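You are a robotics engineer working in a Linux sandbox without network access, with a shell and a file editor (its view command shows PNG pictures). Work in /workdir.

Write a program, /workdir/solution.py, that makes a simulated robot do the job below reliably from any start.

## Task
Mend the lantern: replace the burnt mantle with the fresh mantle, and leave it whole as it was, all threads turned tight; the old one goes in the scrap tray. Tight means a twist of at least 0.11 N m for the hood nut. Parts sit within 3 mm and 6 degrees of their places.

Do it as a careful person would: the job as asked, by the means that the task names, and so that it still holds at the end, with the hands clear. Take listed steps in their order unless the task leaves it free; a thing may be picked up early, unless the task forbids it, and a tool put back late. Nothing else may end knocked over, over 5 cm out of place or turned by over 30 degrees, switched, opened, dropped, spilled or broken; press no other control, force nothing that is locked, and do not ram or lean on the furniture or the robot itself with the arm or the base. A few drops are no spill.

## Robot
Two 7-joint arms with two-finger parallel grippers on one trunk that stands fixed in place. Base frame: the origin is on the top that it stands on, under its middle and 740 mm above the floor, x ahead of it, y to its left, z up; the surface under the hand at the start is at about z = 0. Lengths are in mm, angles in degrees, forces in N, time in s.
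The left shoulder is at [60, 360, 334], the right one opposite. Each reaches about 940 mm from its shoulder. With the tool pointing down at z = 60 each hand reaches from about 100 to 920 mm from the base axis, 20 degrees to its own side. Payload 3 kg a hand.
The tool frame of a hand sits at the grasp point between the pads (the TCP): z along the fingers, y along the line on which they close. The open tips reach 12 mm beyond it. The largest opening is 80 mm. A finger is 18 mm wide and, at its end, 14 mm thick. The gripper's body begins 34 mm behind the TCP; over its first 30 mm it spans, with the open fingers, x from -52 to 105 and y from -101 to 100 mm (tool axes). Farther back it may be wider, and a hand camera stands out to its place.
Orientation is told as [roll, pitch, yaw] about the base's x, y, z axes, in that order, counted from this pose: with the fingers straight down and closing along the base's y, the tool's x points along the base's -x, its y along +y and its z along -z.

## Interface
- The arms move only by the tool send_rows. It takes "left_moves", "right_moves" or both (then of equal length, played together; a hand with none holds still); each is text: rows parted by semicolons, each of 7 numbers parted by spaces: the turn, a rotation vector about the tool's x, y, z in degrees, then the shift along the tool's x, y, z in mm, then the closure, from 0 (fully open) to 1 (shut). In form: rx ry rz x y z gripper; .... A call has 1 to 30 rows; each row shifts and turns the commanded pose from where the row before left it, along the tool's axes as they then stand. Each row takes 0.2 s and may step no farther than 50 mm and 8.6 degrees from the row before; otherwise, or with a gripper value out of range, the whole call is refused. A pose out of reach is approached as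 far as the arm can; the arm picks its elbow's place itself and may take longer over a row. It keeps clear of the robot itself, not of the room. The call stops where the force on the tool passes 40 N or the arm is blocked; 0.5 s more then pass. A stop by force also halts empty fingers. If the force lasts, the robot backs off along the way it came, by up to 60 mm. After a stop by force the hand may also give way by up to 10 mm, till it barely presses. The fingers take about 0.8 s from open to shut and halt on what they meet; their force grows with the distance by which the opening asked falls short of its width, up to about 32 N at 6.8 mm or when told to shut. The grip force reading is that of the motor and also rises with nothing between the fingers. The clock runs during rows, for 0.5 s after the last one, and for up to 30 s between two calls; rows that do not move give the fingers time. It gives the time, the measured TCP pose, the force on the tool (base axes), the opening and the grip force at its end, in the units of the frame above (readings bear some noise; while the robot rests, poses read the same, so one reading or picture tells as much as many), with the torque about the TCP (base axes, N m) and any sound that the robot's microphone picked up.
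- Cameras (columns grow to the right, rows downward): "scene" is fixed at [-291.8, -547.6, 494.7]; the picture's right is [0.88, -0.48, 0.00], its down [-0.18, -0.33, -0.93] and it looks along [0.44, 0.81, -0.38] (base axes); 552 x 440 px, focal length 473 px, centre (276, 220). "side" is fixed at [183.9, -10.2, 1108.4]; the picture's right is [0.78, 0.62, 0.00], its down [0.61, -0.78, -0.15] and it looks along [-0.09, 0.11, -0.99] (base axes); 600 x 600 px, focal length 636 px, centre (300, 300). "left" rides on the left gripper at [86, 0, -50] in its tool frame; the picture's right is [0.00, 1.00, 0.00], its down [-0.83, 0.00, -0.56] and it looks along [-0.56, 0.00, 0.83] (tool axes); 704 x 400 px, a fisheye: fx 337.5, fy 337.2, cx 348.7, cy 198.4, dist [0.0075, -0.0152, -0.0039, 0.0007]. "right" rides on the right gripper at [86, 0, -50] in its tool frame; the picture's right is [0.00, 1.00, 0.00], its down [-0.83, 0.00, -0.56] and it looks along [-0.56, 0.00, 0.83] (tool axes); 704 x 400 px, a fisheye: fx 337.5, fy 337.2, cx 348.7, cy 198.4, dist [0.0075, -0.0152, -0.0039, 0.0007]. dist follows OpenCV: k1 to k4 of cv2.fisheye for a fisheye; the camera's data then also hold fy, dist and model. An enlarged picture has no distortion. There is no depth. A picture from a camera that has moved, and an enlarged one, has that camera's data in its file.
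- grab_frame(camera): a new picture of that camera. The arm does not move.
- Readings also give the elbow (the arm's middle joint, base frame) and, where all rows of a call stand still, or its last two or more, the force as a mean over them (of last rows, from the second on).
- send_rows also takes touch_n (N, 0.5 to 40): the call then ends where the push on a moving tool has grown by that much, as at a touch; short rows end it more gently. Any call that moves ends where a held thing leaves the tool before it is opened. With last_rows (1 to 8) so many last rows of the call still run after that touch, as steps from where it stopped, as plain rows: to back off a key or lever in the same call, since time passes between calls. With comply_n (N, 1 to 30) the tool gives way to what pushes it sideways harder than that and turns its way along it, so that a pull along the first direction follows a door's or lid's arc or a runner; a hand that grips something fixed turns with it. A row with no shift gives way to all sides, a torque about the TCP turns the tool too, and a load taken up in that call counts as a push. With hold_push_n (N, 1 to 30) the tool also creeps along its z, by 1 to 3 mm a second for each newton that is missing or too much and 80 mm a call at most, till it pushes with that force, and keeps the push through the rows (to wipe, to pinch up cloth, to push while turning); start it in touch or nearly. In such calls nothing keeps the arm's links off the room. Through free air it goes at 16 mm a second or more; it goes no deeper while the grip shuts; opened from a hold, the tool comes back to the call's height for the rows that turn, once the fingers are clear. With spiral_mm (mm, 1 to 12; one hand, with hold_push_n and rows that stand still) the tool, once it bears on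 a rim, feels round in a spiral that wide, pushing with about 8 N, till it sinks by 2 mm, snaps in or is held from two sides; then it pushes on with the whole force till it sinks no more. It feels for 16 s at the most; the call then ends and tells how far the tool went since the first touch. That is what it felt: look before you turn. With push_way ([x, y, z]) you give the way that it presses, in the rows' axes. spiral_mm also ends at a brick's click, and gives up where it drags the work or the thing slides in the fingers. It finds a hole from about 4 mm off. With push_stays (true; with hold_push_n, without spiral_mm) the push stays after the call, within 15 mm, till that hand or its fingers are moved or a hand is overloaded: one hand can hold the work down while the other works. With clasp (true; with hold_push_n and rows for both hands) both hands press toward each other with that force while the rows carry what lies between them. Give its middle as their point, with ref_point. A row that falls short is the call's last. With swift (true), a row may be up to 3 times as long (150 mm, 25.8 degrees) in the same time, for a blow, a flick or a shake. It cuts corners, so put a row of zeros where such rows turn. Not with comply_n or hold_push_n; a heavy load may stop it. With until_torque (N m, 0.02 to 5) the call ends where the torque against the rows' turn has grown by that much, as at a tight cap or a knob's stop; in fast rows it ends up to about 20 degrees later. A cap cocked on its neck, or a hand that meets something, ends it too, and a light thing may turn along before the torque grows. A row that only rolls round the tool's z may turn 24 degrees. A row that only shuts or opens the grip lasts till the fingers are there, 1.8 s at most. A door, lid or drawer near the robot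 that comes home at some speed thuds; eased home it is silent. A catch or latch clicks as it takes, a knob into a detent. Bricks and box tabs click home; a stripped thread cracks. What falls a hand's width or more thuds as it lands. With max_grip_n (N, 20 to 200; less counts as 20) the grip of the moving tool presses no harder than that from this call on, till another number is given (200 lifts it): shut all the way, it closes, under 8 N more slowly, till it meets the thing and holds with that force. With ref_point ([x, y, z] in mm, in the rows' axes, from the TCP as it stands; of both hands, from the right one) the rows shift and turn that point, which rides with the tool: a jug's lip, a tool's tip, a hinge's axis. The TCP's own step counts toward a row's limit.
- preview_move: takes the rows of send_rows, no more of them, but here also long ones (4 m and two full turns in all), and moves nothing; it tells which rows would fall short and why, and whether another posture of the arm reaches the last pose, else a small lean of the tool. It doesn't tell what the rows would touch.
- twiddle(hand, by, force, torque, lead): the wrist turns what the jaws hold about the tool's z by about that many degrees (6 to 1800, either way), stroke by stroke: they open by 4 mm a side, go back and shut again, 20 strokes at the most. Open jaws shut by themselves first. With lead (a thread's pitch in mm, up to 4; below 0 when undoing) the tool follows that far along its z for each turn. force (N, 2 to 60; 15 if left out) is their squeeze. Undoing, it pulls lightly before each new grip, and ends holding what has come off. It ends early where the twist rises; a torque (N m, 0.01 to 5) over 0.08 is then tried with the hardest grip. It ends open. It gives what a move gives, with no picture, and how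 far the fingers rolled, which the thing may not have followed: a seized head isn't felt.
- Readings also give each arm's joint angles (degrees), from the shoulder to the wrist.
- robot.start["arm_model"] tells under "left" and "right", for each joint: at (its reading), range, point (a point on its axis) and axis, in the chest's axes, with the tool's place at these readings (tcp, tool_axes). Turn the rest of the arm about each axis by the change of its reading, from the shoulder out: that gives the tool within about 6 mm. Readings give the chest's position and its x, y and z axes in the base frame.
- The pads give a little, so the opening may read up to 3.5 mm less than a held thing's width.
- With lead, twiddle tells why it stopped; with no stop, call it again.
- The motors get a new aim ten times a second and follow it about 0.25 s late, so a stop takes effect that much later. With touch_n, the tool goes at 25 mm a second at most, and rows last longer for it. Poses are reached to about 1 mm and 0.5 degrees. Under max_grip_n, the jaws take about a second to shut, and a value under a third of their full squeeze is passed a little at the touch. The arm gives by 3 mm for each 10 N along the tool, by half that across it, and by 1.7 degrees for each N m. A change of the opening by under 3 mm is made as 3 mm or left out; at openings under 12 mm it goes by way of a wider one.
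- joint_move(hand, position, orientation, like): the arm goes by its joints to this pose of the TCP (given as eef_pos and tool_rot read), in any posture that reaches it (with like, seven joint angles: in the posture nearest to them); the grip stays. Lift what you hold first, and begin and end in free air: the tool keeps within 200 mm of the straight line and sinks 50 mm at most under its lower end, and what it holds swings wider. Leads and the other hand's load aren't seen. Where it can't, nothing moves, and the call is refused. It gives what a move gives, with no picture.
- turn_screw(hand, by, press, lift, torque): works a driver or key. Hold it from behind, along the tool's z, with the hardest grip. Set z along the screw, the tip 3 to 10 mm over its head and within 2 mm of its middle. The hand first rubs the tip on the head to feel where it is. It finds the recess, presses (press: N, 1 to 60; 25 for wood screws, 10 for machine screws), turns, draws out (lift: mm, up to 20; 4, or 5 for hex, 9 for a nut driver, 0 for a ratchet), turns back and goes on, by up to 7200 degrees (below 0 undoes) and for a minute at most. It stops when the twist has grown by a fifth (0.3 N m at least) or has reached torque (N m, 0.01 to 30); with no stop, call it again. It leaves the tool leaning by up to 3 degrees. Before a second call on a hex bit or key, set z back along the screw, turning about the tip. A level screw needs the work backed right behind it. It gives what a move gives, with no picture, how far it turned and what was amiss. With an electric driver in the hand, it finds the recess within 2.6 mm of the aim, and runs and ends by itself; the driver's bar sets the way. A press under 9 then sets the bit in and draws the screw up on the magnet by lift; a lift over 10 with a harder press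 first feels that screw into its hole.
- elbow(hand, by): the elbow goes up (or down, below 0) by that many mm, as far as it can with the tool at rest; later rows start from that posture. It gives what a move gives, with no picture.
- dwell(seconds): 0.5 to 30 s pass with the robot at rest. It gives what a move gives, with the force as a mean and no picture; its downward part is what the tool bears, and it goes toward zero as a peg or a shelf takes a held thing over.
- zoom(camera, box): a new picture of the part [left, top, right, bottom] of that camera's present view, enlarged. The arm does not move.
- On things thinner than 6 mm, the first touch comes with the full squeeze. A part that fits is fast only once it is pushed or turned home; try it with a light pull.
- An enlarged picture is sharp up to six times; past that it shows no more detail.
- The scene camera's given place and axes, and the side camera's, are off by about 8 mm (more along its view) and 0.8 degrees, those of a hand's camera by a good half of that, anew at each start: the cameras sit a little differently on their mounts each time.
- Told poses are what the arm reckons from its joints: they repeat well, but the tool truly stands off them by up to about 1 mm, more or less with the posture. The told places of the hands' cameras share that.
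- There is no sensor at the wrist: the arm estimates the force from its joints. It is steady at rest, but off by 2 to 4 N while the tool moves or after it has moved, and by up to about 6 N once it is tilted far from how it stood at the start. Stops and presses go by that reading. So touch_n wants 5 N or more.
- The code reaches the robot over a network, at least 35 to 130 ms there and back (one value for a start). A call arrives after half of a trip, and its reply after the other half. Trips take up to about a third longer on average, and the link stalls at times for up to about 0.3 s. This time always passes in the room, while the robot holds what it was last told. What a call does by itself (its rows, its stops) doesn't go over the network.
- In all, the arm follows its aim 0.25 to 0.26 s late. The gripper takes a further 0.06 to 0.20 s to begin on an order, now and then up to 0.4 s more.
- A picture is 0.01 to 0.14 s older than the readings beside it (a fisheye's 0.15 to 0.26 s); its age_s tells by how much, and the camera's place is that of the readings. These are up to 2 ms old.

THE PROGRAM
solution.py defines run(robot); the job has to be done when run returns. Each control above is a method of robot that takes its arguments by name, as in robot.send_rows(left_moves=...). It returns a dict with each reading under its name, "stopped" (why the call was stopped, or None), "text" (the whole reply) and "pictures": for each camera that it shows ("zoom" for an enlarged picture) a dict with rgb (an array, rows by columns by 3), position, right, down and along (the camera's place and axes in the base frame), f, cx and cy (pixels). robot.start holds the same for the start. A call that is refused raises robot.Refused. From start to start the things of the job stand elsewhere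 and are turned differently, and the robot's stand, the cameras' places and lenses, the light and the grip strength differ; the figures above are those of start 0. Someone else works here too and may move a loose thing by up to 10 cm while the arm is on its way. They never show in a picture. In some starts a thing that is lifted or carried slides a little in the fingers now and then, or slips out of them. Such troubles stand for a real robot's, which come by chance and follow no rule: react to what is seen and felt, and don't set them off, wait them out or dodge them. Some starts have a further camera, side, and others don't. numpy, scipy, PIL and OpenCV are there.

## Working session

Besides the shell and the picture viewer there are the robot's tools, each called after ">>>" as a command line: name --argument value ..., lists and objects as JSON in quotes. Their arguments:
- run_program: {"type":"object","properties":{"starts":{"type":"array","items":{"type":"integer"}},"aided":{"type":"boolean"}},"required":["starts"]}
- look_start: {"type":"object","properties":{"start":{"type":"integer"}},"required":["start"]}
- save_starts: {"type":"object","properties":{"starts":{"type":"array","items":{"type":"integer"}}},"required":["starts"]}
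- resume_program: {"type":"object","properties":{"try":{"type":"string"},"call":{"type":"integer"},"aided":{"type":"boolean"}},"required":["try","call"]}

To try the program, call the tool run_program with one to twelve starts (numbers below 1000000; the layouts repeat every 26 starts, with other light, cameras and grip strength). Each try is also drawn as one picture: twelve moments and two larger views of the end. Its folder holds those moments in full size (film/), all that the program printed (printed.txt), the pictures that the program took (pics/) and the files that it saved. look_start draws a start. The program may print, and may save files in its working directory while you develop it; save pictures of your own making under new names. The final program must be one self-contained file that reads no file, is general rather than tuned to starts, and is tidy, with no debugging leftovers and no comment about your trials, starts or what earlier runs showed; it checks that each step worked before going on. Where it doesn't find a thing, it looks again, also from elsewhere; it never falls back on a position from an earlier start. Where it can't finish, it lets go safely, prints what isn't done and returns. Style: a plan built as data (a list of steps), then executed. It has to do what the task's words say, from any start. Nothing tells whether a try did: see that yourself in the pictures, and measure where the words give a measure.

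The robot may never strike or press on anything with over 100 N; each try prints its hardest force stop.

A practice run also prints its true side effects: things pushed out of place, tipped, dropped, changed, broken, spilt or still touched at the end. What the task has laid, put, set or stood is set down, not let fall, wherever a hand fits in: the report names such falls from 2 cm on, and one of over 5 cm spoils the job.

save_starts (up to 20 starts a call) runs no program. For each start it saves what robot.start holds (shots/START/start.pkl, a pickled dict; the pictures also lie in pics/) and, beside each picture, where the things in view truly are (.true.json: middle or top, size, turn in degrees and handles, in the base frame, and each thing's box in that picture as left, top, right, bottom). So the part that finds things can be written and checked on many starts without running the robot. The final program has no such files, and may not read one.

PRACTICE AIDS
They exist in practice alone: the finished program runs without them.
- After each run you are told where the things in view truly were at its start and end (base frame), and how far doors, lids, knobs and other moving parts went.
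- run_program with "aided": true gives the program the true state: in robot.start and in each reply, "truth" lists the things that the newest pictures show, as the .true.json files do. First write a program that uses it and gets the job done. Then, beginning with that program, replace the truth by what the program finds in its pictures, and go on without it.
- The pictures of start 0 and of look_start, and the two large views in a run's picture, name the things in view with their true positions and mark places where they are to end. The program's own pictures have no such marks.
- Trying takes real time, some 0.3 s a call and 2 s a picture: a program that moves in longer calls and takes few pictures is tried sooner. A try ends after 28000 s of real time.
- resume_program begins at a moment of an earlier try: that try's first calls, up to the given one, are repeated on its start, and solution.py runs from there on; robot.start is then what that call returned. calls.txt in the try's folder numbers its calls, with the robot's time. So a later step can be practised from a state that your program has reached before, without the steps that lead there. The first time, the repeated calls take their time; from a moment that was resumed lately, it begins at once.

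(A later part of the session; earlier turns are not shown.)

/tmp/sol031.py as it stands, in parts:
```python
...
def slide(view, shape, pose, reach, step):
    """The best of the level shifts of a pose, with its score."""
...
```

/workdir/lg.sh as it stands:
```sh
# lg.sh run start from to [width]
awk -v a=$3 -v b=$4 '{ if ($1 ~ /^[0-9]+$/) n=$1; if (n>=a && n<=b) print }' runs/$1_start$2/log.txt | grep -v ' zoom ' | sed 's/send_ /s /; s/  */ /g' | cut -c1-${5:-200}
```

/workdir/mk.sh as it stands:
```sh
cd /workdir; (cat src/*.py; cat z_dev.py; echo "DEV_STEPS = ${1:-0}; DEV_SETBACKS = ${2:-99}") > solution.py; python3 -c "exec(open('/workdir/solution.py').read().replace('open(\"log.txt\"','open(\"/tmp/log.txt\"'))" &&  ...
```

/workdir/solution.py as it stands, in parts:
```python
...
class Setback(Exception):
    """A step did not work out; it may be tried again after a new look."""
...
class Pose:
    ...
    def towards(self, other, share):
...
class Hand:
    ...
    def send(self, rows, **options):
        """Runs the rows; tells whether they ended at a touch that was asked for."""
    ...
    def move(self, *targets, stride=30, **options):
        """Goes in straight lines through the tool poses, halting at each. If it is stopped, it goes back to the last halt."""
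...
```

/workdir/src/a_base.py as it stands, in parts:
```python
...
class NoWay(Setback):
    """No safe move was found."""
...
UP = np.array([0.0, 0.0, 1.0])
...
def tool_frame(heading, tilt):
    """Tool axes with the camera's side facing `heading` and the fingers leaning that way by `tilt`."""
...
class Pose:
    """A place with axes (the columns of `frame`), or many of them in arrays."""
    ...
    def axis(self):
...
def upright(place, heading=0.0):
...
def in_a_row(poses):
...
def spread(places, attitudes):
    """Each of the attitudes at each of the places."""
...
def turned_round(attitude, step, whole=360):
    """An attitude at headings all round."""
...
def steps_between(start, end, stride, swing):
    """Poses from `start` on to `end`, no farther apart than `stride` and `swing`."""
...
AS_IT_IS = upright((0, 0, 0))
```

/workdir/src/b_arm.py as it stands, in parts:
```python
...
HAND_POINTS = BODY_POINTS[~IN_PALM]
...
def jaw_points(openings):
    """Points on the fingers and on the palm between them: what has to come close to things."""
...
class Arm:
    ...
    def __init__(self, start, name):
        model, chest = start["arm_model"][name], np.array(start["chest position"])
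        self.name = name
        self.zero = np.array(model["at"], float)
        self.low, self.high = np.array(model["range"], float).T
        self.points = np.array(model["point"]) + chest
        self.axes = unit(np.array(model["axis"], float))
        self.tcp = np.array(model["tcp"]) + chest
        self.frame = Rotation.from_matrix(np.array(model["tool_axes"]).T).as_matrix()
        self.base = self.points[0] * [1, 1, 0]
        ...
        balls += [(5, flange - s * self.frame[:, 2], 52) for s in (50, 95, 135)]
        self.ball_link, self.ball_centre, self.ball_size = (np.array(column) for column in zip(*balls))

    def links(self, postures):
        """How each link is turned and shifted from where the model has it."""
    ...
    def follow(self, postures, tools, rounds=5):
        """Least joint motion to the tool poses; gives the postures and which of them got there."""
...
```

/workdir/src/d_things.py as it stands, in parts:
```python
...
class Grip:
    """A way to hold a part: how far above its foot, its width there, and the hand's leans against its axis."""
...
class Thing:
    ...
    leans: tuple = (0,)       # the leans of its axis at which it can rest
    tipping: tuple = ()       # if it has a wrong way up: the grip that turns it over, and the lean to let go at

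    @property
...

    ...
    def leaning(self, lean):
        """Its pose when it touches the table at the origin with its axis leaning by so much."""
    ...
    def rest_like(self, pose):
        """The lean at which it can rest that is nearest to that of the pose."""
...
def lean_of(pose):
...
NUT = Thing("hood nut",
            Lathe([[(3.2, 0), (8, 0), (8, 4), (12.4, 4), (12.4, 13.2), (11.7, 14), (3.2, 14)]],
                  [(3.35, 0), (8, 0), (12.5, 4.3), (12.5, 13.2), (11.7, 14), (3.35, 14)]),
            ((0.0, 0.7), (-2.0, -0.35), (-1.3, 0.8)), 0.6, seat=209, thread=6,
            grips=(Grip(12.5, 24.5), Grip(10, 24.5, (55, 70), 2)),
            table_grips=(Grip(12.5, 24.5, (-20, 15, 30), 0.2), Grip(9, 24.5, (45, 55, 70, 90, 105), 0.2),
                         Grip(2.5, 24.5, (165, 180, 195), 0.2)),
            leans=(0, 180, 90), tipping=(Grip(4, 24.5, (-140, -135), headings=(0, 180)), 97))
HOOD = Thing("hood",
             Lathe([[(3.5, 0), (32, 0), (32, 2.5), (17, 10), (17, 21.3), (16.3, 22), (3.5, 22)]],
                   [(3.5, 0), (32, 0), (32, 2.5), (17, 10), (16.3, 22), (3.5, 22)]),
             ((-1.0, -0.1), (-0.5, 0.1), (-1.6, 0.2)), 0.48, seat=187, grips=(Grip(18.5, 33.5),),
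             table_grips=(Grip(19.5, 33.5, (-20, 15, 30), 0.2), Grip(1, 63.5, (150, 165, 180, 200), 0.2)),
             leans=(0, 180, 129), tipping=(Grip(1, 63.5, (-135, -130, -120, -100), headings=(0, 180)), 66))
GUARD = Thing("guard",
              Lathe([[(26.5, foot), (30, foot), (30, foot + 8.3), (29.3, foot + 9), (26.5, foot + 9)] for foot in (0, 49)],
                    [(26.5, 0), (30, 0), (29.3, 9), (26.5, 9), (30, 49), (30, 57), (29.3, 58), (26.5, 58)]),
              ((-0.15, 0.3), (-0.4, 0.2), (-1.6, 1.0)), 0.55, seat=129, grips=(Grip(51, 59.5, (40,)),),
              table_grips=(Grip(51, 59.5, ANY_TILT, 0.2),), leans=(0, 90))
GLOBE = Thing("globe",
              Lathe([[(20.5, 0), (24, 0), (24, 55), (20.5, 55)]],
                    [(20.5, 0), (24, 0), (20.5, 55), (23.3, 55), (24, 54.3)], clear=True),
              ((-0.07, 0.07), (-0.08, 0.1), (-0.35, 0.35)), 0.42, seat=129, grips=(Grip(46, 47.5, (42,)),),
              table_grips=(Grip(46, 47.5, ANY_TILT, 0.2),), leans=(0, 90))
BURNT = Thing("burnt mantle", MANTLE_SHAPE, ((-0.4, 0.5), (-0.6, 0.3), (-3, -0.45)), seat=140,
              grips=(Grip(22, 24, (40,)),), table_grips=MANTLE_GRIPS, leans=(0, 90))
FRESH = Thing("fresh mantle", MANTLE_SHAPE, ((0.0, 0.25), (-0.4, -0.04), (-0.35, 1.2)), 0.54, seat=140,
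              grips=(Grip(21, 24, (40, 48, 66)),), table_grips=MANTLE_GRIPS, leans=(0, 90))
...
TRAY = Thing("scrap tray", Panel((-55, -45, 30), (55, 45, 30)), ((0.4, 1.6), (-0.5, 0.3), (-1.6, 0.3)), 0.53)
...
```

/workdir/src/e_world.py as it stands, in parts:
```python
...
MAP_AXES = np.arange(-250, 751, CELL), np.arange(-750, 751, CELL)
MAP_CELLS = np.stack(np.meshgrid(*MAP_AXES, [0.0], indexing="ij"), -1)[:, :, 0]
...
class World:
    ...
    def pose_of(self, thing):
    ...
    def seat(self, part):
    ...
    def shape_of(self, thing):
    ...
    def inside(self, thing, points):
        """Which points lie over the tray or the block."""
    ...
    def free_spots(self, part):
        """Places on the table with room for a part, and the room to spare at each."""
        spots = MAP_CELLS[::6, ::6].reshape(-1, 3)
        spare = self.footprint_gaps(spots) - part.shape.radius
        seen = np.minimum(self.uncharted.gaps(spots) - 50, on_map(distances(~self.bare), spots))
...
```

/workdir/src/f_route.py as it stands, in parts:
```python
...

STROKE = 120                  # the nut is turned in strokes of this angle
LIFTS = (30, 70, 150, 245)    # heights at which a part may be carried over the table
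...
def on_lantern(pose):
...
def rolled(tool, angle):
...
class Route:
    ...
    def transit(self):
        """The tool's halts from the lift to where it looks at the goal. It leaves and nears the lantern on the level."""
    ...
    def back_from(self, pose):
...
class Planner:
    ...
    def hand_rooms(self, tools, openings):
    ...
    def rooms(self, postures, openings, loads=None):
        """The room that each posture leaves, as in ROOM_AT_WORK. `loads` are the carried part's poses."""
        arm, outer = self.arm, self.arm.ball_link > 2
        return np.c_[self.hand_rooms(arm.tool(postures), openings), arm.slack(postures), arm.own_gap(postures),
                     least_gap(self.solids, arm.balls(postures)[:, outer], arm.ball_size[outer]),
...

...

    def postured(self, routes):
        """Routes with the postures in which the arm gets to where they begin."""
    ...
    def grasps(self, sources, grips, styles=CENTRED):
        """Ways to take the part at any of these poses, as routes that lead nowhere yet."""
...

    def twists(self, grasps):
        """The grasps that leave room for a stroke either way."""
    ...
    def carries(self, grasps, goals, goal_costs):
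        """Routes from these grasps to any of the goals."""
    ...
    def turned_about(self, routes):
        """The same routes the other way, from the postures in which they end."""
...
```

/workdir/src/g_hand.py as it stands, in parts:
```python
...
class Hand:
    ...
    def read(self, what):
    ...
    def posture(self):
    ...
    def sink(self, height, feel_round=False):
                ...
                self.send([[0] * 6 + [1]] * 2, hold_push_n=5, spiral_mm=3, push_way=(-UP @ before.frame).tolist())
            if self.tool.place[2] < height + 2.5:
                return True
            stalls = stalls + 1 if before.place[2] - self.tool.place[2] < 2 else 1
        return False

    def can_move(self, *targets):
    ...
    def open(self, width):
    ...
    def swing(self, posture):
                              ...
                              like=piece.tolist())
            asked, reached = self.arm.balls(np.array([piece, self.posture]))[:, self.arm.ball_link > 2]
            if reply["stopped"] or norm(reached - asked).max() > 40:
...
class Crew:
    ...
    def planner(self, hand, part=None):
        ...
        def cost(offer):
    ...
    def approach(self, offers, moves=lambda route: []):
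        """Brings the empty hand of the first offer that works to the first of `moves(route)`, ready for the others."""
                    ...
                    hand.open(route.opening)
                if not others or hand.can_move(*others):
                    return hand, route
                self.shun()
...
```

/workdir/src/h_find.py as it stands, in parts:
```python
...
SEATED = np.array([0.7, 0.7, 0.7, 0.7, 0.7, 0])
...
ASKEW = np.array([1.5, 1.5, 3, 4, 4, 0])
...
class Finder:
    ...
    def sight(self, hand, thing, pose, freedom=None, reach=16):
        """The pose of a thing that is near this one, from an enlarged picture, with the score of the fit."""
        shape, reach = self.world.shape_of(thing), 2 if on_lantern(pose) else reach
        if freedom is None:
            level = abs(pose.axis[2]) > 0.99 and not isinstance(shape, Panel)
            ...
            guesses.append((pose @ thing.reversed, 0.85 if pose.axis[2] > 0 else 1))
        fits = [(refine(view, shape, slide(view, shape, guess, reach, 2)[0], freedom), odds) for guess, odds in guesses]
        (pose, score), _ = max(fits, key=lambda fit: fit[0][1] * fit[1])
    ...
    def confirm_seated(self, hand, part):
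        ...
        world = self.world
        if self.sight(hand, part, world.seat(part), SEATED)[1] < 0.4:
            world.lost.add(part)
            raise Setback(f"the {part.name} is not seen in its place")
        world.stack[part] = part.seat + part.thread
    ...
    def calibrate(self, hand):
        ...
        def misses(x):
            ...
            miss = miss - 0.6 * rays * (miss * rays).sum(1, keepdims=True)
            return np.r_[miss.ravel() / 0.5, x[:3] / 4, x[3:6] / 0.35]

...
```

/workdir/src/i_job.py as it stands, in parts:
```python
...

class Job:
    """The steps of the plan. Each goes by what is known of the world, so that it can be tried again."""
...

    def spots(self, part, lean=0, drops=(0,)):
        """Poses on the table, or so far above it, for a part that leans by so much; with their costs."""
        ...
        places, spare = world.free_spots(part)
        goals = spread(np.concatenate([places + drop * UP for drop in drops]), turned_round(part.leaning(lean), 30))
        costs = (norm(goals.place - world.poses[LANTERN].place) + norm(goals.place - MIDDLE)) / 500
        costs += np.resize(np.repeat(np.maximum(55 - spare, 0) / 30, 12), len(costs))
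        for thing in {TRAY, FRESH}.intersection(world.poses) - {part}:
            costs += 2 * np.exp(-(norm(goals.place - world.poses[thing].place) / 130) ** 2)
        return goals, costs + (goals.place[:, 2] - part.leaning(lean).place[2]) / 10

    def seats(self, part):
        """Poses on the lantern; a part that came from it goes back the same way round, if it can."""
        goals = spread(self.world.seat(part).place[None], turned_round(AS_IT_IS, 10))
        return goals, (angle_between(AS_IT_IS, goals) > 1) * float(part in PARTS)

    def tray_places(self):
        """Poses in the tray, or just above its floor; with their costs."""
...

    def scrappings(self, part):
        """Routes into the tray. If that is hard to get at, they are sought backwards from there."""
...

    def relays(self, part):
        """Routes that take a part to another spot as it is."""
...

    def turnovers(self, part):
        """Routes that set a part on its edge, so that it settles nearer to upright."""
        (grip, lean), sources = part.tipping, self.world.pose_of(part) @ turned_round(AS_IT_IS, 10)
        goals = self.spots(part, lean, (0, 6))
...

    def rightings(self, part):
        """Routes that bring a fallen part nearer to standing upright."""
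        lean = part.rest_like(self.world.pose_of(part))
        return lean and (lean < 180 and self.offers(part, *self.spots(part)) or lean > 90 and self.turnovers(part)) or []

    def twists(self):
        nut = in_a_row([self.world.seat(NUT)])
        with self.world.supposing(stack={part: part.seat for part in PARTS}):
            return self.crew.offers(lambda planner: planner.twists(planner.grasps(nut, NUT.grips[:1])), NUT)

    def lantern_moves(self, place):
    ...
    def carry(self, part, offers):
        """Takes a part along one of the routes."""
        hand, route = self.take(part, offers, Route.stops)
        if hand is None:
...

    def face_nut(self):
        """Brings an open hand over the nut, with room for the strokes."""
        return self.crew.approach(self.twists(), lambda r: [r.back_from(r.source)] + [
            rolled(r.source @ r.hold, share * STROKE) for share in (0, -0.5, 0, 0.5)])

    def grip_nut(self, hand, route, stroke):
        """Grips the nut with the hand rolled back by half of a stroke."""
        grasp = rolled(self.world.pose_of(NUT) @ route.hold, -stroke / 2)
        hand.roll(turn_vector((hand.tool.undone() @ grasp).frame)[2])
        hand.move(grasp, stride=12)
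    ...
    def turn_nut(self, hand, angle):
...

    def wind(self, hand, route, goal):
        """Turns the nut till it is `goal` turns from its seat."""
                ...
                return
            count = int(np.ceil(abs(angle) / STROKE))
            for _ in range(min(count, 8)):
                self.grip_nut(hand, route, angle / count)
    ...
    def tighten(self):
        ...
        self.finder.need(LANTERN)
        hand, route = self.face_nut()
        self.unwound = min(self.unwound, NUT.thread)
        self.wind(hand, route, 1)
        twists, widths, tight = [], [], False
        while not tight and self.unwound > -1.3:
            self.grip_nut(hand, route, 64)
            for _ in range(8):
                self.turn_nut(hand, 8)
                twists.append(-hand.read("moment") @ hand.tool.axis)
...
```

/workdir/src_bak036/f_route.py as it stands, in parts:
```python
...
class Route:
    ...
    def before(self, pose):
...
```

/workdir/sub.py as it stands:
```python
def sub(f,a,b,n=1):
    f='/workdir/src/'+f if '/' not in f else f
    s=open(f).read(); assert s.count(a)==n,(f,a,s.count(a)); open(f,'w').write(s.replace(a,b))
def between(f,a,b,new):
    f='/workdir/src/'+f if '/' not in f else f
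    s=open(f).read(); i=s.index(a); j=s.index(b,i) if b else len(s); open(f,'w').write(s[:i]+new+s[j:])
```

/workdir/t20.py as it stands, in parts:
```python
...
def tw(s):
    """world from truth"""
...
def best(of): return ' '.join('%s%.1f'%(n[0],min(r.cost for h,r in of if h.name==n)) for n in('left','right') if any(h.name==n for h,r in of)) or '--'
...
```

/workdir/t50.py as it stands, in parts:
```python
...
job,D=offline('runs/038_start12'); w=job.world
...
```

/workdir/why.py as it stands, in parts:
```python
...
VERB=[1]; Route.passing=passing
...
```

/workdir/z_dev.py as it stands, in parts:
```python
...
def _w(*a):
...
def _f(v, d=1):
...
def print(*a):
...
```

```bash
cd /workdir && cat > e.py <<'E'
from sub import *
sub('h_find.py','x[:3] / 4, x[3:6] / 0.35','x[:3] / [4, 4, 8], x[3:6] / 0.35')
sub('g_hand.py','''            if self.tool.place[2] < height + 2.5:
                return True
            stalls = stalls + 1 if before.place[2] - self.tool.place[2] < 2 else 1
        return False
''','''            if self.tool.place[2] < height + 1.2:
                break
            stalls = stalls + 1 if before.place[2] - self.tool.place[2] < 2 else 1
        return self.tool.place[2] < height + 2.5
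''')
sub('h_find.py','''        shape, reach = self.world.shape_of(thing), 2 if on_lantern(pose) else reach
''','''        shape, (reach, step) = self.world.shape_of(thing), (4, 1) if on_lantern(pose) else (reach, 2)
''')
sub('h_find.py','slide(view, shape, guess, reach, 2)[0]','slide(view, shape, guess, reach, step)[0]')
sub('h_find.py','''        if self.sight(hand, part, world.seat(part), SEATED)[1] < 0.4:
            world.lost.add(part)
''','''        (_, square), (pose, askew) = (self.sight(hand, part, world.seat(part), freedom) for freedom in (SEATED, ASKEW))
        if max(square, askew) < 0.5 or askew > 1.07 * square and lean_of(pose) > 3.5:
            world.lost.add(part)
''')
sub('b_arm.py','''        self.ball_link, self.ball_centre, self.ball_size = (np.array(column) for column in zip(*balls))
''','''        self.ball_link, self.ball_centre, self.ball_size = (np.array(column) for column in zip(*balls))
        self.far_out = np.arange(len(balls)) > 6    # the balls that are well away from the shoulder
''')
sub('f_route.py','''        arm, outer = self.arm, self.arm.ball_link > 2
''','''        arm, outer = self.arm, self.arm.far_out
''')
sub('g_hand.py','[:, self.arm.ball_link > 2]','[:, self.arm.far_out]')
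sub('f_route.py','''    def postured(self, routes):''','''    def keeps_clear(self, posture, stops):
        """Whether the links keep clear on straight lines from this very posture through the tool poses."""
        postures = [posture[None]]
        for start, end in zip([self.arm.tool(posture[None])] + stops, stops):
            for tool in steps_between(start, in_a_row([end]), 25, 15):
                postures.append(self.arm.follow(postures[-1], tool, 4)[0])
        return self.rooms(np.concatenate(postures), np.zeros(len(postures)))[:, 4].min() > 0

    def postured(self, routes):''')
sub('g_hand.py','''                if not others or hand.can_move(*others):
''','''                if not others or self.planner(hand).keeps_clear(hand.posture, others) and hand.can_move(*others):
''')
sub('e_world.py','''        """Places on the table with room for a part, and the room to spare at each."""
        spots = MAP_CELLS[::6, ::6].reshape(-1, 3)
''','''        """Places on the table in front of the robot with room for a part, and the room to spare at each."""
        spots = MAP_CELLS[MAP_AXES[0] >= 50][::6, ::6].reshape(-1, 3)
''')
sub('f_route.py','STROKE = 120                  # the nut is turned in strokes of this angle','STROKES = (120, 64)           # the nut is turned in long strokes, or in short ones where room is tight')
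sub('f_route.py','''    def twists(self, grasps):''','''    def twists(self, grasps, stroke):''')
sub('f_route.py','share * STROKE)','share * stroke)')
sub('i_job.py','''    def twists(self):
''','''    def twists(self, stroke=STROKES[0]):
''')
sub('i_job.py','planner.twists(planner.grasps(nut, NUT.grips[:1])), NUT)','planner.twists(planner.grasps(nut, NUT.grips[:1]), stroke), NUT)')
between('i_job.py','    def face_nut','    def grip_nut','''    def face_nut(self):
        """Brings an open hand over the nut; gives it with its route and the stroke that it has room for."""
        for stroke in STROKES:
            with suppress(NoWay):
                return *self.crew.approach(self.twists(stroke), lambda r: [r.back_from(r.source)] + [
                    rolled(r.source @ r.hold, share * stroke) for share in (0, -0.5, 0, 0.5)]), stroke
        raise NoWay("neither hand has room to turn the nut")

''')
sub('i_job.py','def wind(self, hand, route, goal):','def wind(self, hand, route, stroke, goal):')
sub('i_job.py','''            count = int(np.ceil(abs(angle) / STROKE))
            for _ in range(min(count, 8)):''','''            count = int(np.ceil(abs(angle) / stroke))
            for _ in range(min(count, 960 // stroke)):''')
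sub('i_job.py','''        hand, route = self.face_nut()
        self.unwound = min(self.unwound, NUT.thread)
        self.wind(hand, route, 1)''','''        hand, route, stroke = self.face_nut()
        self.unwound = min(self.unwound, NUT.thread)
        self.wind(hand, route, stroke, 1)''')
sub('i_job.py','self.grip_nut(hand, route, 64)','self.grip_nut(hand, route, STROKES[-1])')
sub('i_job.py','self.turn_nut(hand, 8)','self.turn_nut(hand, STROKES[-1] / 8)')
between('i_job.py','    def scrappings','    def relays','''    def backwards(self, part, sources, costs, grips):
        """Routes into the tray from any of these poses, sought from the tray's end."""
        goals = self.tray_places()[0]
        goals = goals[self.world.random.choice(len(goals.place), 4)]
        return self.crew.offers(lambda planner: planner.turned_about(
            planner.carries(planner.grasps(goals, grips), sources, costs)), part)

    def scrappings(self, part):
        """Routes into the tray or, if that is hard to get at, to a spot from which it can be reached."""
        source, grips = self.world.pose_of(part), part.grips if part in self.world.stack else part.table_grips
        offers = self.offers(part, *self.tray_places())
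        for _ in range(4):
            offers = offers or self.backwards(part, *all_round(source), grips)
        for _ in range(4):
            for _, route in [] if offers else self.backwards(part, *self.spots(part), part.table_grips)[:1]:
                offers = self.offers(part, *all_round(route.source))
        return offers

''')
sub('i_job.py','''class Job:''','''def all_round(pose):
    """A pose turned about its axis in steps, with no cost for any of them."""
    return pose @ turned_round(AS_IT_IS, 10), np.zeros(36)


class Job:''')
sub('i_job.py','''        goals = spread(self.world.seat(part).place[None], turned_round(AS_IT_IS, 10))
        return goals, (angle''','''        goals, _ = all_round(self.world.seat(part))
        return goals, (angle''')
sub('i_job.py','''        (grip, lean), sources = part.tipping, self.world.pose_of(part) @ turned_round(AS_IT_IS, 10)''','''        (grip, lean), (sources, _) = part.tipping, all_round(self.world.pose_of(part))''')
E
python3 e.py && ./mk.sh 0 6 && cat > t51.py <<'E'
exec(open('t50.py').read().split('for k in range(2)')[0])
for trial in range(4):
  w.poses.pop(BURNT,None); w.stack={BURNT:140}; t=time.time()
  for k in range(5):
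    of=job.scrappings(BURNT)
    if not of: print('--',end=' '); continue
    h,r=of[0]; print(h.name,r.cost.round(1),r.goal.place.round(),end=' '); w.stack={}; w.poses[BURNT]=r.goal
    if w.inside(TRAY,r.goal.place): break
  print('%.0fs'%(time.time()-t),flush=True)
E
OMP_NUM_THREADS=1 python3 t51.py
```

```text
ok
uncharted cells 8812 at tray 305.6550343115585 stored 8794
right 2.9 [ 290. -300.    0.] left 7.2 [  28. -177.    4.] 90s
left 6.9 [  21. -198.   18.] 6s
left 6.9 [  21. -198.   18.] 6s
right 3.6 [ 350. -270.    0.] left 10.2 [  21. -198.   12.] 99s
```

```bash
cd /workdir && ./lg.sh 038 0 436 456 250 | cut -c1-230; ./lg.sh 038 9 69 74 250; grep -B3 -A3 'out of reach' runs/038_start0/printed.txt | head
```

```text
436 left s t717 r1 {'max_grip_n': 20} (312.1,3.0,165.6) h130 t40 F (-0.2,-0.9,-0.4) M (-0.10,-0.09,-0.24) w24.1 q (6,29,51,118,-15,85,18) 
437 left s t719 r9 (311.6,2.7,266.0) h130 t40 F (-1.3,-1.1,-2.5) M (0.17,0.20,-0.36) w24.1 q (2,18,56,114,-7,96,13) 
438 left s t720 r3 (275.6,-50.9,264.3) h130 t40 F (-0.6,-0.1,-1.6) M (-0.08,0.03,-0.25) w24.1 q (8,25,57,108,-8,97,22) 
439 left s t723 r9 (188.3,-171.2,99.3) h120 t40 F (-0.2,-0.5,0.9) M (-0.13,0.09,-0.16) w24.1 q (36,54,47,91,-22,89,31) 
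 fit 440 scrap tray foot (177.8,-149.8,-0.6) ax (0.00,0.00,1.00) yaw113 moved (0.3,-0.7,-0.5) score 0.44 ERR (1.8,-4.8,-0.6) tilt0
441 left s t724 r1 (187.7,-171.9,98.4) h120 t40 F (-1.1,-2.3,-0.6) M (0.15,0.09,-0.34) w24.1 q (37,54,47,91,-22,90,30) 
 fit 442 fresh mantle foot (186.3,-170.2,71.7) ax (0.01,-0.01,1.00) yaw-10 moved (-0.1,-0.7,-1.6) score 0.55 ERR (0.5,-0.4,-1.3) tilt0
443 left s t725 r1 (188.2,-171.8,98.4) h120 t40 F (-0.3,-1.7,-0.8) M (0.09,0.11,-0.24) w24.1 q (37,54,46,91,-22,89,31) 
444 left s t726 r1 (187.9,-170.6,75.1) h120 t40 F (-0.1,-2.6,0.6) M (-0.05,-0.03,-0.23) w24.1 q (37,56,45,91,-23,87,30) 
445 left s t731 r20 {'touch_n': 6} (188.1,-171.6,29.9) h120 t40 F (-1.0,-1.8,-0.2) M (0.09,0.03,-0.19) w24.1 q (40,60,42,89,-25,84,30) stopped in row 20 (left hand): the force on the tool changed by as much as was asked; the comma
446 left s t732 r1 (188.1,-171.6,29.8) h120 t40 F (-0.8,-2.0,-0.9) M (0.08,0.02,-0.18) w40.1 q (40,60,42,89,-25,84,30) 
447 left s t733 r6 (188.9,-172.1,31.1) h120 t40 F (1.9,-0.9,-0.4) M (-0.04,0.26,0.08) w40.1 q (40,60,42,89,-25,84,30) 
448 left s t735 r1 (187.3,-171.7,30.0) h120 t40 F (2.3,-0.2,-1.2) M (-0.08,0.30,0.04) w40.1 q (86,50,-15,90,19,82,2) 
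## [448 t735 r23] setback: the left arm stopped: out of reach
449 left s t739 r18 {'touch_n': 7} (187.4,-171.6,29.9) h120 t40 F (2.3,-0.3,-1.2) M (-0.08,0.28,0.03) w40.1 q (86,50,-15,90,19,82,2) 
## [449 t739 r23] put on the fresh mantle
450 left joint t745 r1 (341.7,-52.7,335.3) h130 t25 F (0.8,-0.5,-2.5) M (0.02,0.18,-0.17) w40.1 q (56,6,-5,108,10,89,-3) 
451 left joint t747 r1 (327.2,183.6,510.1) h141 t6 F (1.0,-1.4,0.6) M (0.03,0.13,-0.10) w40.1 q (28,-38,4,127,2,97,-8) 
452 left joint t749 r1 (365.6,456.9,636.5) h194 t6 F (1.0,-0.2,-1.2) M (-0.05,0.13,-0.09) w40.1 q (-21,-29,2,100,1,115,-5) 
453 left joint t751 r1 (162.6,633.2,738.1) h248 t6 F (2.3,-0.1,2.1) M (-0.03,0.20,-0.04) w40.1 q (-71,-21,1,75,1,132,-2) 
454 left joint t753 r1 (-65.0,564.5,803.8) h302 t6 F (2.0,1.9,0.4) M (-0.26,0.26,-0.05) w40.1 q (-116,-12,-4,48,-1,150,1) 
455 right joint t756 r1 (162.5,-576.6,804.5) h115 t6 F (-1.1,1.1,0.7) M (-0.16,-0.19,-0.01) w63.9 q (-61,-12,-2,48,-1,150,1) 
456 right joint t759 r1 (297.0,-395.7,804.4) h171 t6 F (-1.9,0.1,0.9) M (0.06,-0.29,-0.06) w63.9 q (-8,-12,-1,48,-0,150,0) 
69 right joint t150 r1 (153.3,-127.5,393.9) h309 t21 F (1.2,-1.5,-0.4) M (0.13,0.07,-0.09) w80.2 q (109,-83,-37,160,-24,83,-31) 
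70 right joint t151 r1 (161.0,-199.4,330.2) h298 t0 F (1.1,0.2,-2.3) M (0.04,0.29,0.09) w80.2 q (105,-91,-33,168,-33,100,-19) 
 route right of 6 cost 2.83 src (161,-200,330) goal (161,-200,330) open 80 h298 t0 lift 0.0
 fit 71 lantern foot (158.5,-200.8,-3.8) ax (0.00,0.00,1.00) yaw0 moved (-0.3,0.8,-3.8) score 0.35 
72 right joint t154 r1 (176.6,-153.7,417.6) h296 t21 F (-0.1,-1.1,-0.9) M (0.13,0.11,0.00) w80.2 q (92,-83,-28,161,-18,82,-33) 
## [72 t154 r5] setback: the right arm did not get to its posture: None
73 right joint t156 r1 (196.5,-151.3,384.1) h264 t8 F (1.3,-0.4,-0.5) M (0.04,0.19,-0.07) w80.2 q (71,-54,-11,153,-7,88,-19) 
74 right joint t157 r1 (200.5,-135.8,311.3) h238 t35 F (3.4,0.3,-1.7) M (0.01,0.24,-0.03) w80.2 q (54,-26,4,146,1,95,-1) 
 route right of 6 cost 0.14 src (200,-136,311) goal (200,-136,311) open 80 h238 t35 lift 0.0
```

```bash
cd /workdir && sed -i 's/self.take(part, offers, Route.stops)/self.take(part, offers, lambda r: r.stops() + [r.back_from(r.goal)])/' src/i_job.py && for f in runs/0*/log.txt; do awk -v f=${f%/log.txt} '/^## \[/ && !/setback/{s=$0; sub(/^## \[[^]]*\] /,"",s)} /max_grip_n/{t0=$4; p0=$8} /^[0-9]+ .*left the tool/{match($0,/row [0-9]+/); print substr(f,6), s, "|", t0, p0, "->", $4,$5,$6, substr($0,RSTART,RLENGTH)}' $f; done | cut -c1-150; cat t45.py
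```

```text
028_start5 take off the hood | t425 (159.7,-100.7,208.4) -> t426 r5 (159.2,-100.9,262.7) row 5
031_start21 put on the nut | t903 (349.5,29.0,15.7) -> t908 r8 (305.3,82.0,207.9) row 4
031_start21 put on the nut | t934 (339.1,-79.6,14.7) -> t935 r6 (339.6,-80.1,63.4) row 5
031_start3 tighten the nut | t1027 (238.9,50.1,226.4) -> t1035 r1 {'hold_push_n': row 1
031_start8 put on the hood | t754 (315.9,-147.3,24.1) -> t755 r21 (316.2,-147.0,66.7) row 4
031_start8 put on the nut | t960 (287.9,-119.9,15.6) -> t970 r1 (290.8,-118.9,261.9) row 1
036_start11 take off the guard | t501 (189.9,53.1,183.5) -> t511 r12 (351.7,-98.4,210.8) row 7
036_start19 take off the nut | t439 (257.4,168.9,231.0) -> t447 r7 (409.1,57.9,179.4) row 3
036_start22 take off the globe | t568 (298.2,-51.4,178.2) -> t569 r10 (298.3,-51.6,232.0) row 5
036_start23 clear the way for the fresh mantle | t214 (155.3,-97.0,24.8) -> t218 r9 (353.2,-64.3,95.6) row 9
038_start10 take off the guard | t521 (193.4,-148.4,183.0) -> t523 r10 (192.9,-148.3,231.3) row 5
038_start21 put the burnt mantle in the scrap tray | t553 (189.6,152.8,166.3) -> t559 r10 (176.6,-41.9,144.4) row 8
038_start21 put on the hood | t802 (379.6,-60.3,22.5) -> t803 r6 (379.0,-60.1,91.3) row 6
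038_start9 take off the globe | t595 (281.5,-154.0,178.2) -> t597 r10 (281.4,-154.7,223.5) row 5
from t20 import *
for part,lean in ((NUT,180),(HOOD,180),(NUT,90),(GUARD,90)):
    job=tw(5); w=job.world; w.stack={}; w.poses[part]=upright((380,-100,0),20)@part.leaning(lean); print(part.name,lean,w.poses[LANTERN].place,w.poses[part].place.round(1))
    VERB[0]=1; job.crew.hands[0].calibrated=False; print(best(job.rightings(part))); VERB[0]=0
```

```bash
cd /workdir && cat > t53.py <<'E'
from zp import *
def low(part,lean,h,at,tilt,heading,op):
    F=tool_frame(np.array(heading,float),np.array(float(tilt))); hold=Pose(h*UP-F@[at[0],0,at[1]],F); T=part.leaning(lean)@hold
    return min(T.carry(HAND_POINTS)[:,2].min()-7,T.carry(jaw_points(np.array([op]))[0])[:,2].min()-1.8), np.degrees(np.arccos(-T.axis[2]))
for part,a,b,hs in ((HOOD,180,66,[1.2]),(HOOD,180,70,[1.2]),(NUT,180,110,[5,7,9]),(NUT,90,25,[7,9,11]),(NUT,90,0,[9,11,12.5])):
    res=[]
    for h,x,z,t,hd in product(hs,(-5,0,5),(4,8),range(-180,180,4),(0,180)):
        s,ts=low(part,a,h,(x,z),t,hd,70.)
        if s>0: g,tg=low(part,b,h,(x,z),t,hd,70.); res.append((round(-g,1),round(s,1),h,x,z,t,hd,round(ts),round(tg)))
    print(part.name,a,b,'(drop, spare, h, x, z, tilt, heading, t src, t goal)')
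    for hd in (0,180): print('  ',[tuple(map(float,r)) for r in sorted(r for r in res if r[6]==hd)[:4]])
E
OMP_NUM_THREADS=1 python3 t53.py | sed 's/\.0//g'
```

```text
hood 180 66 (drop, spare, h, x, z, tilt, heading, t src, t goal)
   [(50, 0.2, 1.2, 0, 8, -128, 0, 52, 62), (52.1, 1.4, 1.2, 5, 8, -132, 0, 48, 66), (54.4, 4.1, 1.2, -5, 8, -128, 0, 52, 62), (56.3, 1.7, 1.2, -5, 4, -128, 0, 52, 62)]
   [(22.9, 5.7, 1.2, -5, 8, 152, 180, 28, 86), (23.2, 2.2, 1.2, -5, 4, 152, 180, 28, 86), (26.3, 6, 1.2, -5, 4, 156, 180, 24, 90), (26.3, 9.7, 1.2, -5, 8, 156, 180, 24, 90)]
hood 180 70 (drop, spare, h, x, z, tilt, heading, t src, t goal)
   [(42.2, 0.2, 1.2, 0, 8, -128, 0, 52, 58), (44.8, 1.4, 1.2, 5, 8, -132, 0, 48, 62), (46.5, 4.1, 1.2, -5, 8, -128, 0, 52, 58), (48.6, 1.7, 1.2, -5, 4, -128, 0, 52, 58)]
   [(18.5, 5.7, 1.2, -5, 8, 152, 180, 28, 82), (19.1, 2.2, 1.2, -5, 4, 152, 180, 28, 82), (22.1, 9.7, 1.2, -5, 8, 156, 180, 24, 86), (22.4, 6, 1.2, -5, 4, 156, 180, 24, 86)]
hood nut 180 110 (drop, spare, h, x, z, tilt, heading, t src, t goal)
   [(-2.9, 1.5, 5, -5, 8, -136, 0, 44, 26), (5, 1.6, 5, -5, 8, -140, 0, 40, 30), (13.7, 1.6, 5, -5, 8, -144, 0, 36, 34), (22.4, 1.7, 5, -5, 8, -148, 0, 32, 38)]
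   [(2.3, 1.9, 5, 5, 8, 156, 180, 24, 46), (3.7, 0.4, 5, 0, 8, 160, 180, 20, 50), (7.5, 2.1, 5, 5, 8, 160, 180, 20, 50), (8.2, 0.1, 7, 5, 8, 160, 180, 20, 50)]
hood nut 90 25 (drop, spare, h, x, z, tilt, heading, t src, t goal)
   [(-4.4, 1.6, 11, 0, 8, -48, 0, 42, 23), (-3.2, 2.8, 11, -5, 8, -44, 0, 46, 19), (-2.7, 1.9, 11, 0, 8, -52, 0, 38, 27), (-2.5, 1.6, 9, 0, 8, -48, 0, 42, 23)]
   [(-5.9, 0.9, 11, -5, 8, 64, 180, 26, 39), (-5.9, 1.6, 11, -5, 8, 68, 180, 22, 43), (-4.1, 0.9, 9, -5, 8, 64, 180, 26, 39), (-4.1, 1.6, 9, -5, 8, 68, 180, 22, 43)]
hood nut 90 0 (drop, spare, h, x, z, tilt, heading, t src, t goal)
   [(37, 2.8, 12.5, -5, 8, -44, 0, 46, 44), (38.5, 2.8, 11, -5, 8, -44, 0, 46, 44), (39.9, 0, 12.5, -5, 4, -44, 0, 46, 44), (40.5, 2.8, 9, -5, 8, -44, 0, 46, 44)]
   [(17.9, 0.9, 12.5, -5, 8, 64, 180, 26, 64), (19.4, 0.9, 11, -5, 8, 64, 180, 26, 64), (21.4, 0.9, 9, -5, 8, 64, 180, 26, 64), (22.3, 1.6, 12.5, -5, 8, 68, 180, 22, 68)]
```

```bash
cd /workdir && cat > e.py <<'E'
from sub import *
sub('d_things.py','''    tipping: tuple = ()       # if it has a wrong way up: the grip that turns it over, and the lean to let go at''',
'''    tipping: tuple = ()       # to turn it over in stages: the lean it rests at, the lean to let go at, and grips''')
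sub('d_things.py','''leans=(0, 180, 90), tipping=(Grip(4, 24.5, (-140, -135), headings=(0, 180)), 97))''',
'''leans=(0, 180, 90),
            tipping=((180, 107, Grip(5, 24.5, (-138, -135), 0, (0,), at=(-5, 7)), Grip(5, 24.5, (156,), 0, (180,), at=(5, 7))),
                     (90, 20, Grip(10, 24.5, (-48, -44), 0, (0,), at=(-3, 7)), Grip(10, 24.5, (64,), 0, (180,), at=(-4, 7)))))''')
sub('d_things.py','''leans=(0, 180, 129), tipping=(Grip(1, 63.5, (-135, -130, -120, -100), headings=(0, 180)), 66))''',
'''leans=(0, 180, 129), tipping=((180, 68, Grip(1.2, 63.5, (150, 152), 0, (180,), at=(-5, 7))),
                                           (129, 50, Grip(1.2, 63.5, (100, 106), 0, (180,), at=(-5, 7)))))''')
between('i_job.py','    def turnovers','    def twists','''    def rightings(self, part):
        """Routes that stand a fallen part upright, or tip it so far that it settles nearer to that."""
        pose = self.world.pose_of(part)
        for lean, tipped, *grips in part.tipping:
            if lean == part.rest_like(pose):
                sources, goals = all_round(pose)[0], self.spots(part, tipped, (0, 7, 21))
                return self.crew.offers(lambda planner: planner.carries(planner.grasps(sources, grips), *goals), part)
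        return self.offers(part, *self.spots(part)) if part.rest_like(pose) else []

''')
E
python3 e.py && ./mk.sh 0 6 && cat > t45.py <<'E'
from t20 import *
for s,at in ((5,(380,-100,0)),(3,(300,-100,0)),(9,(300,0,0))):
  for part,lean in ((NUT,180),(HOOD,180),(HOOD,129),(NUT,90),(GUARD,90),(GLOBE,90),(FRESH,90)):
    out=[]; t=time.time()
    for hd in (20,110,200,290)[:1+3*(lean<180)]:
      job=tw(s); w=job.world; w.stack={}; w.poses[part]=upright(at,hd)@part.leaning(lean)
      of=job.rightings(part); out.append(best(of)+(' z%.0f'%(of[0][1].goal.place[2]-part.leaning(lean_of(of[0][1].goal)).place[2]) if of else ''))
    print(s,part.name,lean,out,'%.0fs'%(time.time()-t),flush=True)
E
OMP_NUM_THREADS=1 python3 t45.py
```

```text
ok
5 hood nut 180 ['l5.6 r5.4 z21'] 8s
5 hood 180 ['--'] 3s
5 hood 129 ['l4.1 r3.9 z-0', 'l3.0 r2.7 z-0', 'l2.8 r2.8 z-0', 'l2.7 r3.2 z-0'] 17s
5 hood nut 90 ['r6.5 z7', 'l4.0 r4.8 z7', 'l4.3 r4.2 z7', 'l4.5 r4.0 z7'] 23s
5 guard 90 ['l2.6 r2.6 z0', 'l3.1 r2.6 z0', 'l3.1 r3.0 z0', 'l3.0 r2.6 z0'] 13s
5 globe 90 ['l2.8 r2.9 z0', 'l3.2 r2.9 z0', 'l2.9 r2.9 z0', 'l3.1 r2.9 z0'] 14s
5 fresh mantle 90 ['--', '--', '--', '--'] 9s
3 hood nut 180 ['l5.6 r6.2 z7'] 6s
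3 hood 180 ['--'] 3s
3 hood 129 ['l4.0 r6.4 z-0', 'l3.4 r3.5 z-0', 'l2.5 r3.4 z-0', '--'] 12s
3 hood nut 90 ['l4.4 r5.6 z7', 'l3.9 r5.0 z7', 'l4.3 r4.9 z-0', '--'] 15s
3 guard 90 ['l2.4 r3.0 z-0', 'l3.0 r3.8 z-0', 'l2.4 r3.0 z-0', 'l2.9 r3.9 z-0'] 12s
3 globe 90 ['l2.7 r3.3 z-0', 'l3.2 r4.2 z-0', 'l3.2 r3.2 z0', 'l3.2 z-0'] 12s
3 fresh mantle 90 ['--', '--', '--', '--'] 10s
9 hood nut 180 ['l5.8 r6.0 z7'] 6s
9 hood 180 ['--'] 3s
9 hood 129 ['--', 'l2.7 r2.9 z-0', 'l3.0 r2.8 z-0', 'l3.1 r3.3 z-0'] 13s
9 hood nut 90 ['l4.3 r4.8 z7', 'l4.1 r4.8 z7', 'l4.4 r4.2 z7', 'l4.9 r4.5 z7'] 21s
9 guard 90 ['l2.8 r2.9 z0', 'l2.7 r2.8 z0', 'l2.9 r2.7 z0', 'l3.1 r2.8 z0'] 13s
9 globe 90 ['l3.1 r3.2 z0', 'l3.1 r3.0 z0', 'l3.2 r3.1 z0', 'l3.4 r3.6 z0'] 15s
9 fresh mantle 90 ['--', '--', '--', '--'] 9s
```

```bash
cd /workdir && cat > t54.py <<'E'
from t20 import *
job=tw(5); w=job.world; w.stack={}; part=HOOD; w.poses[part]=upright((380,-100,0),20)@part.leaning(180); VERB[0]=1; job.crew.hands[0].calibrated=False; print(best(job.rightings(part)))
P=job.crew.planner(job.crew.hands[1],part); VERB[0]=0
g=P.grasps(all_round(w.poses[part])[0],part.tipping[0][2:]); print(len(g.cost),g.hold.place[:2],P.hand_rooms(g.source@g.hold,g.opening)[:3])
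for d in (0,21,25,28): print(d,P.hand_rooms(upright((380,-100,d))@part.leaning(68)@g.hold,g.opening).max(0))
E
OMP_NUM_THREADS=1 python3 t54.py
```

```text
     144->124 ok by column [124, 144];     781->585 ok by column [781, 781, 647, 781, 698, 781];     120->117 ok by column [120, 120, 117, 120, 120, 120];     468->454 ok by column [465, 465, 454, 465, 465, 465];     0->0 ok by column [0, 0];     0->0 ok by column [0, 0, 0, 0, 0, 0];     0->0 ok by column [0, 0, 0, 0, 0, 0];--
120 [[ 7.7010389   0.         -2.63327534]
 [ 7.7010389   0.         -2.63327534]] [[11.84109752  9.81266016]
 [11.84109752  9.81266016]
 [11.84109752  9.81266016]]
0 [-12.00176147  21.96175544]
21 [ 8.99823853 42.96175544]
25 [12.99823853 46.96175544]
28 [15.99823853 49.96175544]
```

```bash
cd /workdir && sed -i 's/routes\[(end.axis\[:, 2\] < -0.3) \& (swing < 175)\]/routes[(end.axis[:, 2] < 0) \& (swing < 175)]/' src/f_route.py && ./mk.sh 0 6 && OMP_NUM_THREADS=1 python3 t54.py | head -1 && cat >> z_dev.py <<'E'
DEV_DROPS = {}
_deliver = Job.deliver
def _dropping(self, hand, part, route):
    key = (part.name, "on" if on_lantern(route.goal) else "off")
    if key in DEV_DROPS and (on_lantern(route.goal) or on_lantern(route.source)):
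        lifted, *halts = route.transit()
        hand.move(lifted, stride=12)
        hand.move(*halts[:-1], stride=25)
        hand.move(hand.tool.towards(halts[-1], DEV_DROPS.pop(key)), stride=25)
        hand.open(route.opening); hand.closure = 1; hand.send([[0] * 6 + [1]]) 
        _w("## INJECTED drop of", part.name, _f(hand.tool.place))
        raise Setback("injected drop")
    _deliver(self, hand, part, route)
Job.deliver = _dropping
E
cat > mk.sh <<'E'
cd /workdir; (cat src/*.py; cat z_dev.py; echo "DEV_STEPS = ${1:-0}; DEV_SETBACKS = ${2:-99}"; echo "$3") > solution.py; python3 -c "exec(open('/workdir/solution.py').read().replace('open(\"log.txt\"','open(\"/tmp/log.txt\"'))" && echo ok
E
./mk.sh 0 12 'DEV_DROPS = {("hood nut","off"):0.45, ("hood","off"):0.45, ("guard","off"):0.5, ("globe","on"):0.5, ("fresh mantle","on"):0.5}'
```

```text
ok
     144->124 ok by column [124, 144];     781->585 ok by column [781, 781, 647, 781, 698, 781];     120->117 ok by column [120, 120, 117, 120, 120, 120];     468->454 ok by column [465, 465, 454, 465, 465, 465];     12000->2 ok by column [2, 11976];     2->0 ok by column [0, 0, 0, 0, 0, 0];     0->0 ok by column [0, 0, 0, 0, 0, 0];--
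ok
```

```bash
cd /workdir && cat > e.py <<'E'
from sub import *
sub('d_things.py','the lean it rests at, the lean to let go at, and grips','the lean it rests at, the lean and height to let go at, and grips')
sub('d_things.py','((180, 107, Grip','((180, 107, 8, Grip')
sub('d_things.py','(90, 20, Grip','(90, 20, 6, Grip')
sub('d_things.py','((180, 68, Grip(1.2, 63.5, (150, 152),','((180, 68, 19, Grip(1.2, 63.5, (148, 150),')
sub('d_things.py','(129, 50, Grip','(129, 50, 0, Grip')
sub('i_job.py','for lean, tipped, *grips in','for lean, tipped, height, *grips in')
sub('i_job.py','self.spots(part, tipped, (0, 7, 21))','self.spots(part, tipped, height)')
sub('i_job.py','def spots(self, part, lean=0, drops=(0,)):','def spots(self, part, lean=0, height=0):')
sub('i_job.py','''        goals = spread(np.concatenate([places + drop * UP for drop in drops]), turned_round(part.leaning(lean), 30))''','''        goals = spread(places + height * UP, turned_round(part.leaning(lean), 30))''')
sub('i_job.py','''        costs += np.resize(np.repeat(np.maximum(55 - spare, 0) / 30, 12), len(costs))''','''        costs += np.repeat(np.maximum(55 - spare, 0) / 30, 12)''')
sub('i_job.py','''        return goals, costs + (goals.place[:, 2] - part.leaning(lean).place[2]) / 10''','''        return goals, costs''')
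E
python3 e.py; ./mk.sh 0 12 'DEV_DROPS = {("hood nut","off"):0.45, ("hood","off"):0.45, ("guard","off"):0.5, ("globe","on"):0.5, ("fresh mantle","on"):0.5}'; sed -i 's/,(GUARD,90),(GLOBE,90),(FRESH,90)//; s/,(HOOD,129)//; s/\[2:\]/[3:]/' t45.py t54.py; OMP_NUM_THREADS=1 python3 t45.py
```

```text
ok
5 hood nut 180 ['l4.4 r4.5 z8'] 4s
5 hood 180 ['l6.2 r6.3 z19'] 3s
5 hood nut 90 ['r6.0 z6', 'l3.5 z6', 'l3.8 r3.7 z6', 'l3.8 r3.5 z6'] 10s
3 hood nut 180 ['l4.3 r4.9 z8'] 4s
3 hood 180 ['l6.1 z19'] 3s
3 hood nut 90 ['l3.9 r4.9 z6', 'l3.4 r4.8 z6', 'l3.6 r4.0 z6', '--'] 8s
9 hood nut 180 ['l4.5 r4.6 z8'] 4s
9 hood 180 ['l6.6 r6.3 z19'] 3s
9 hood nut 90 ['l3.8 r4.3 z6', 'l3.6 r4.3 z6', 'l3.9 r3.8 z6', 'l4.2 r4.0 z6'] 12s
```

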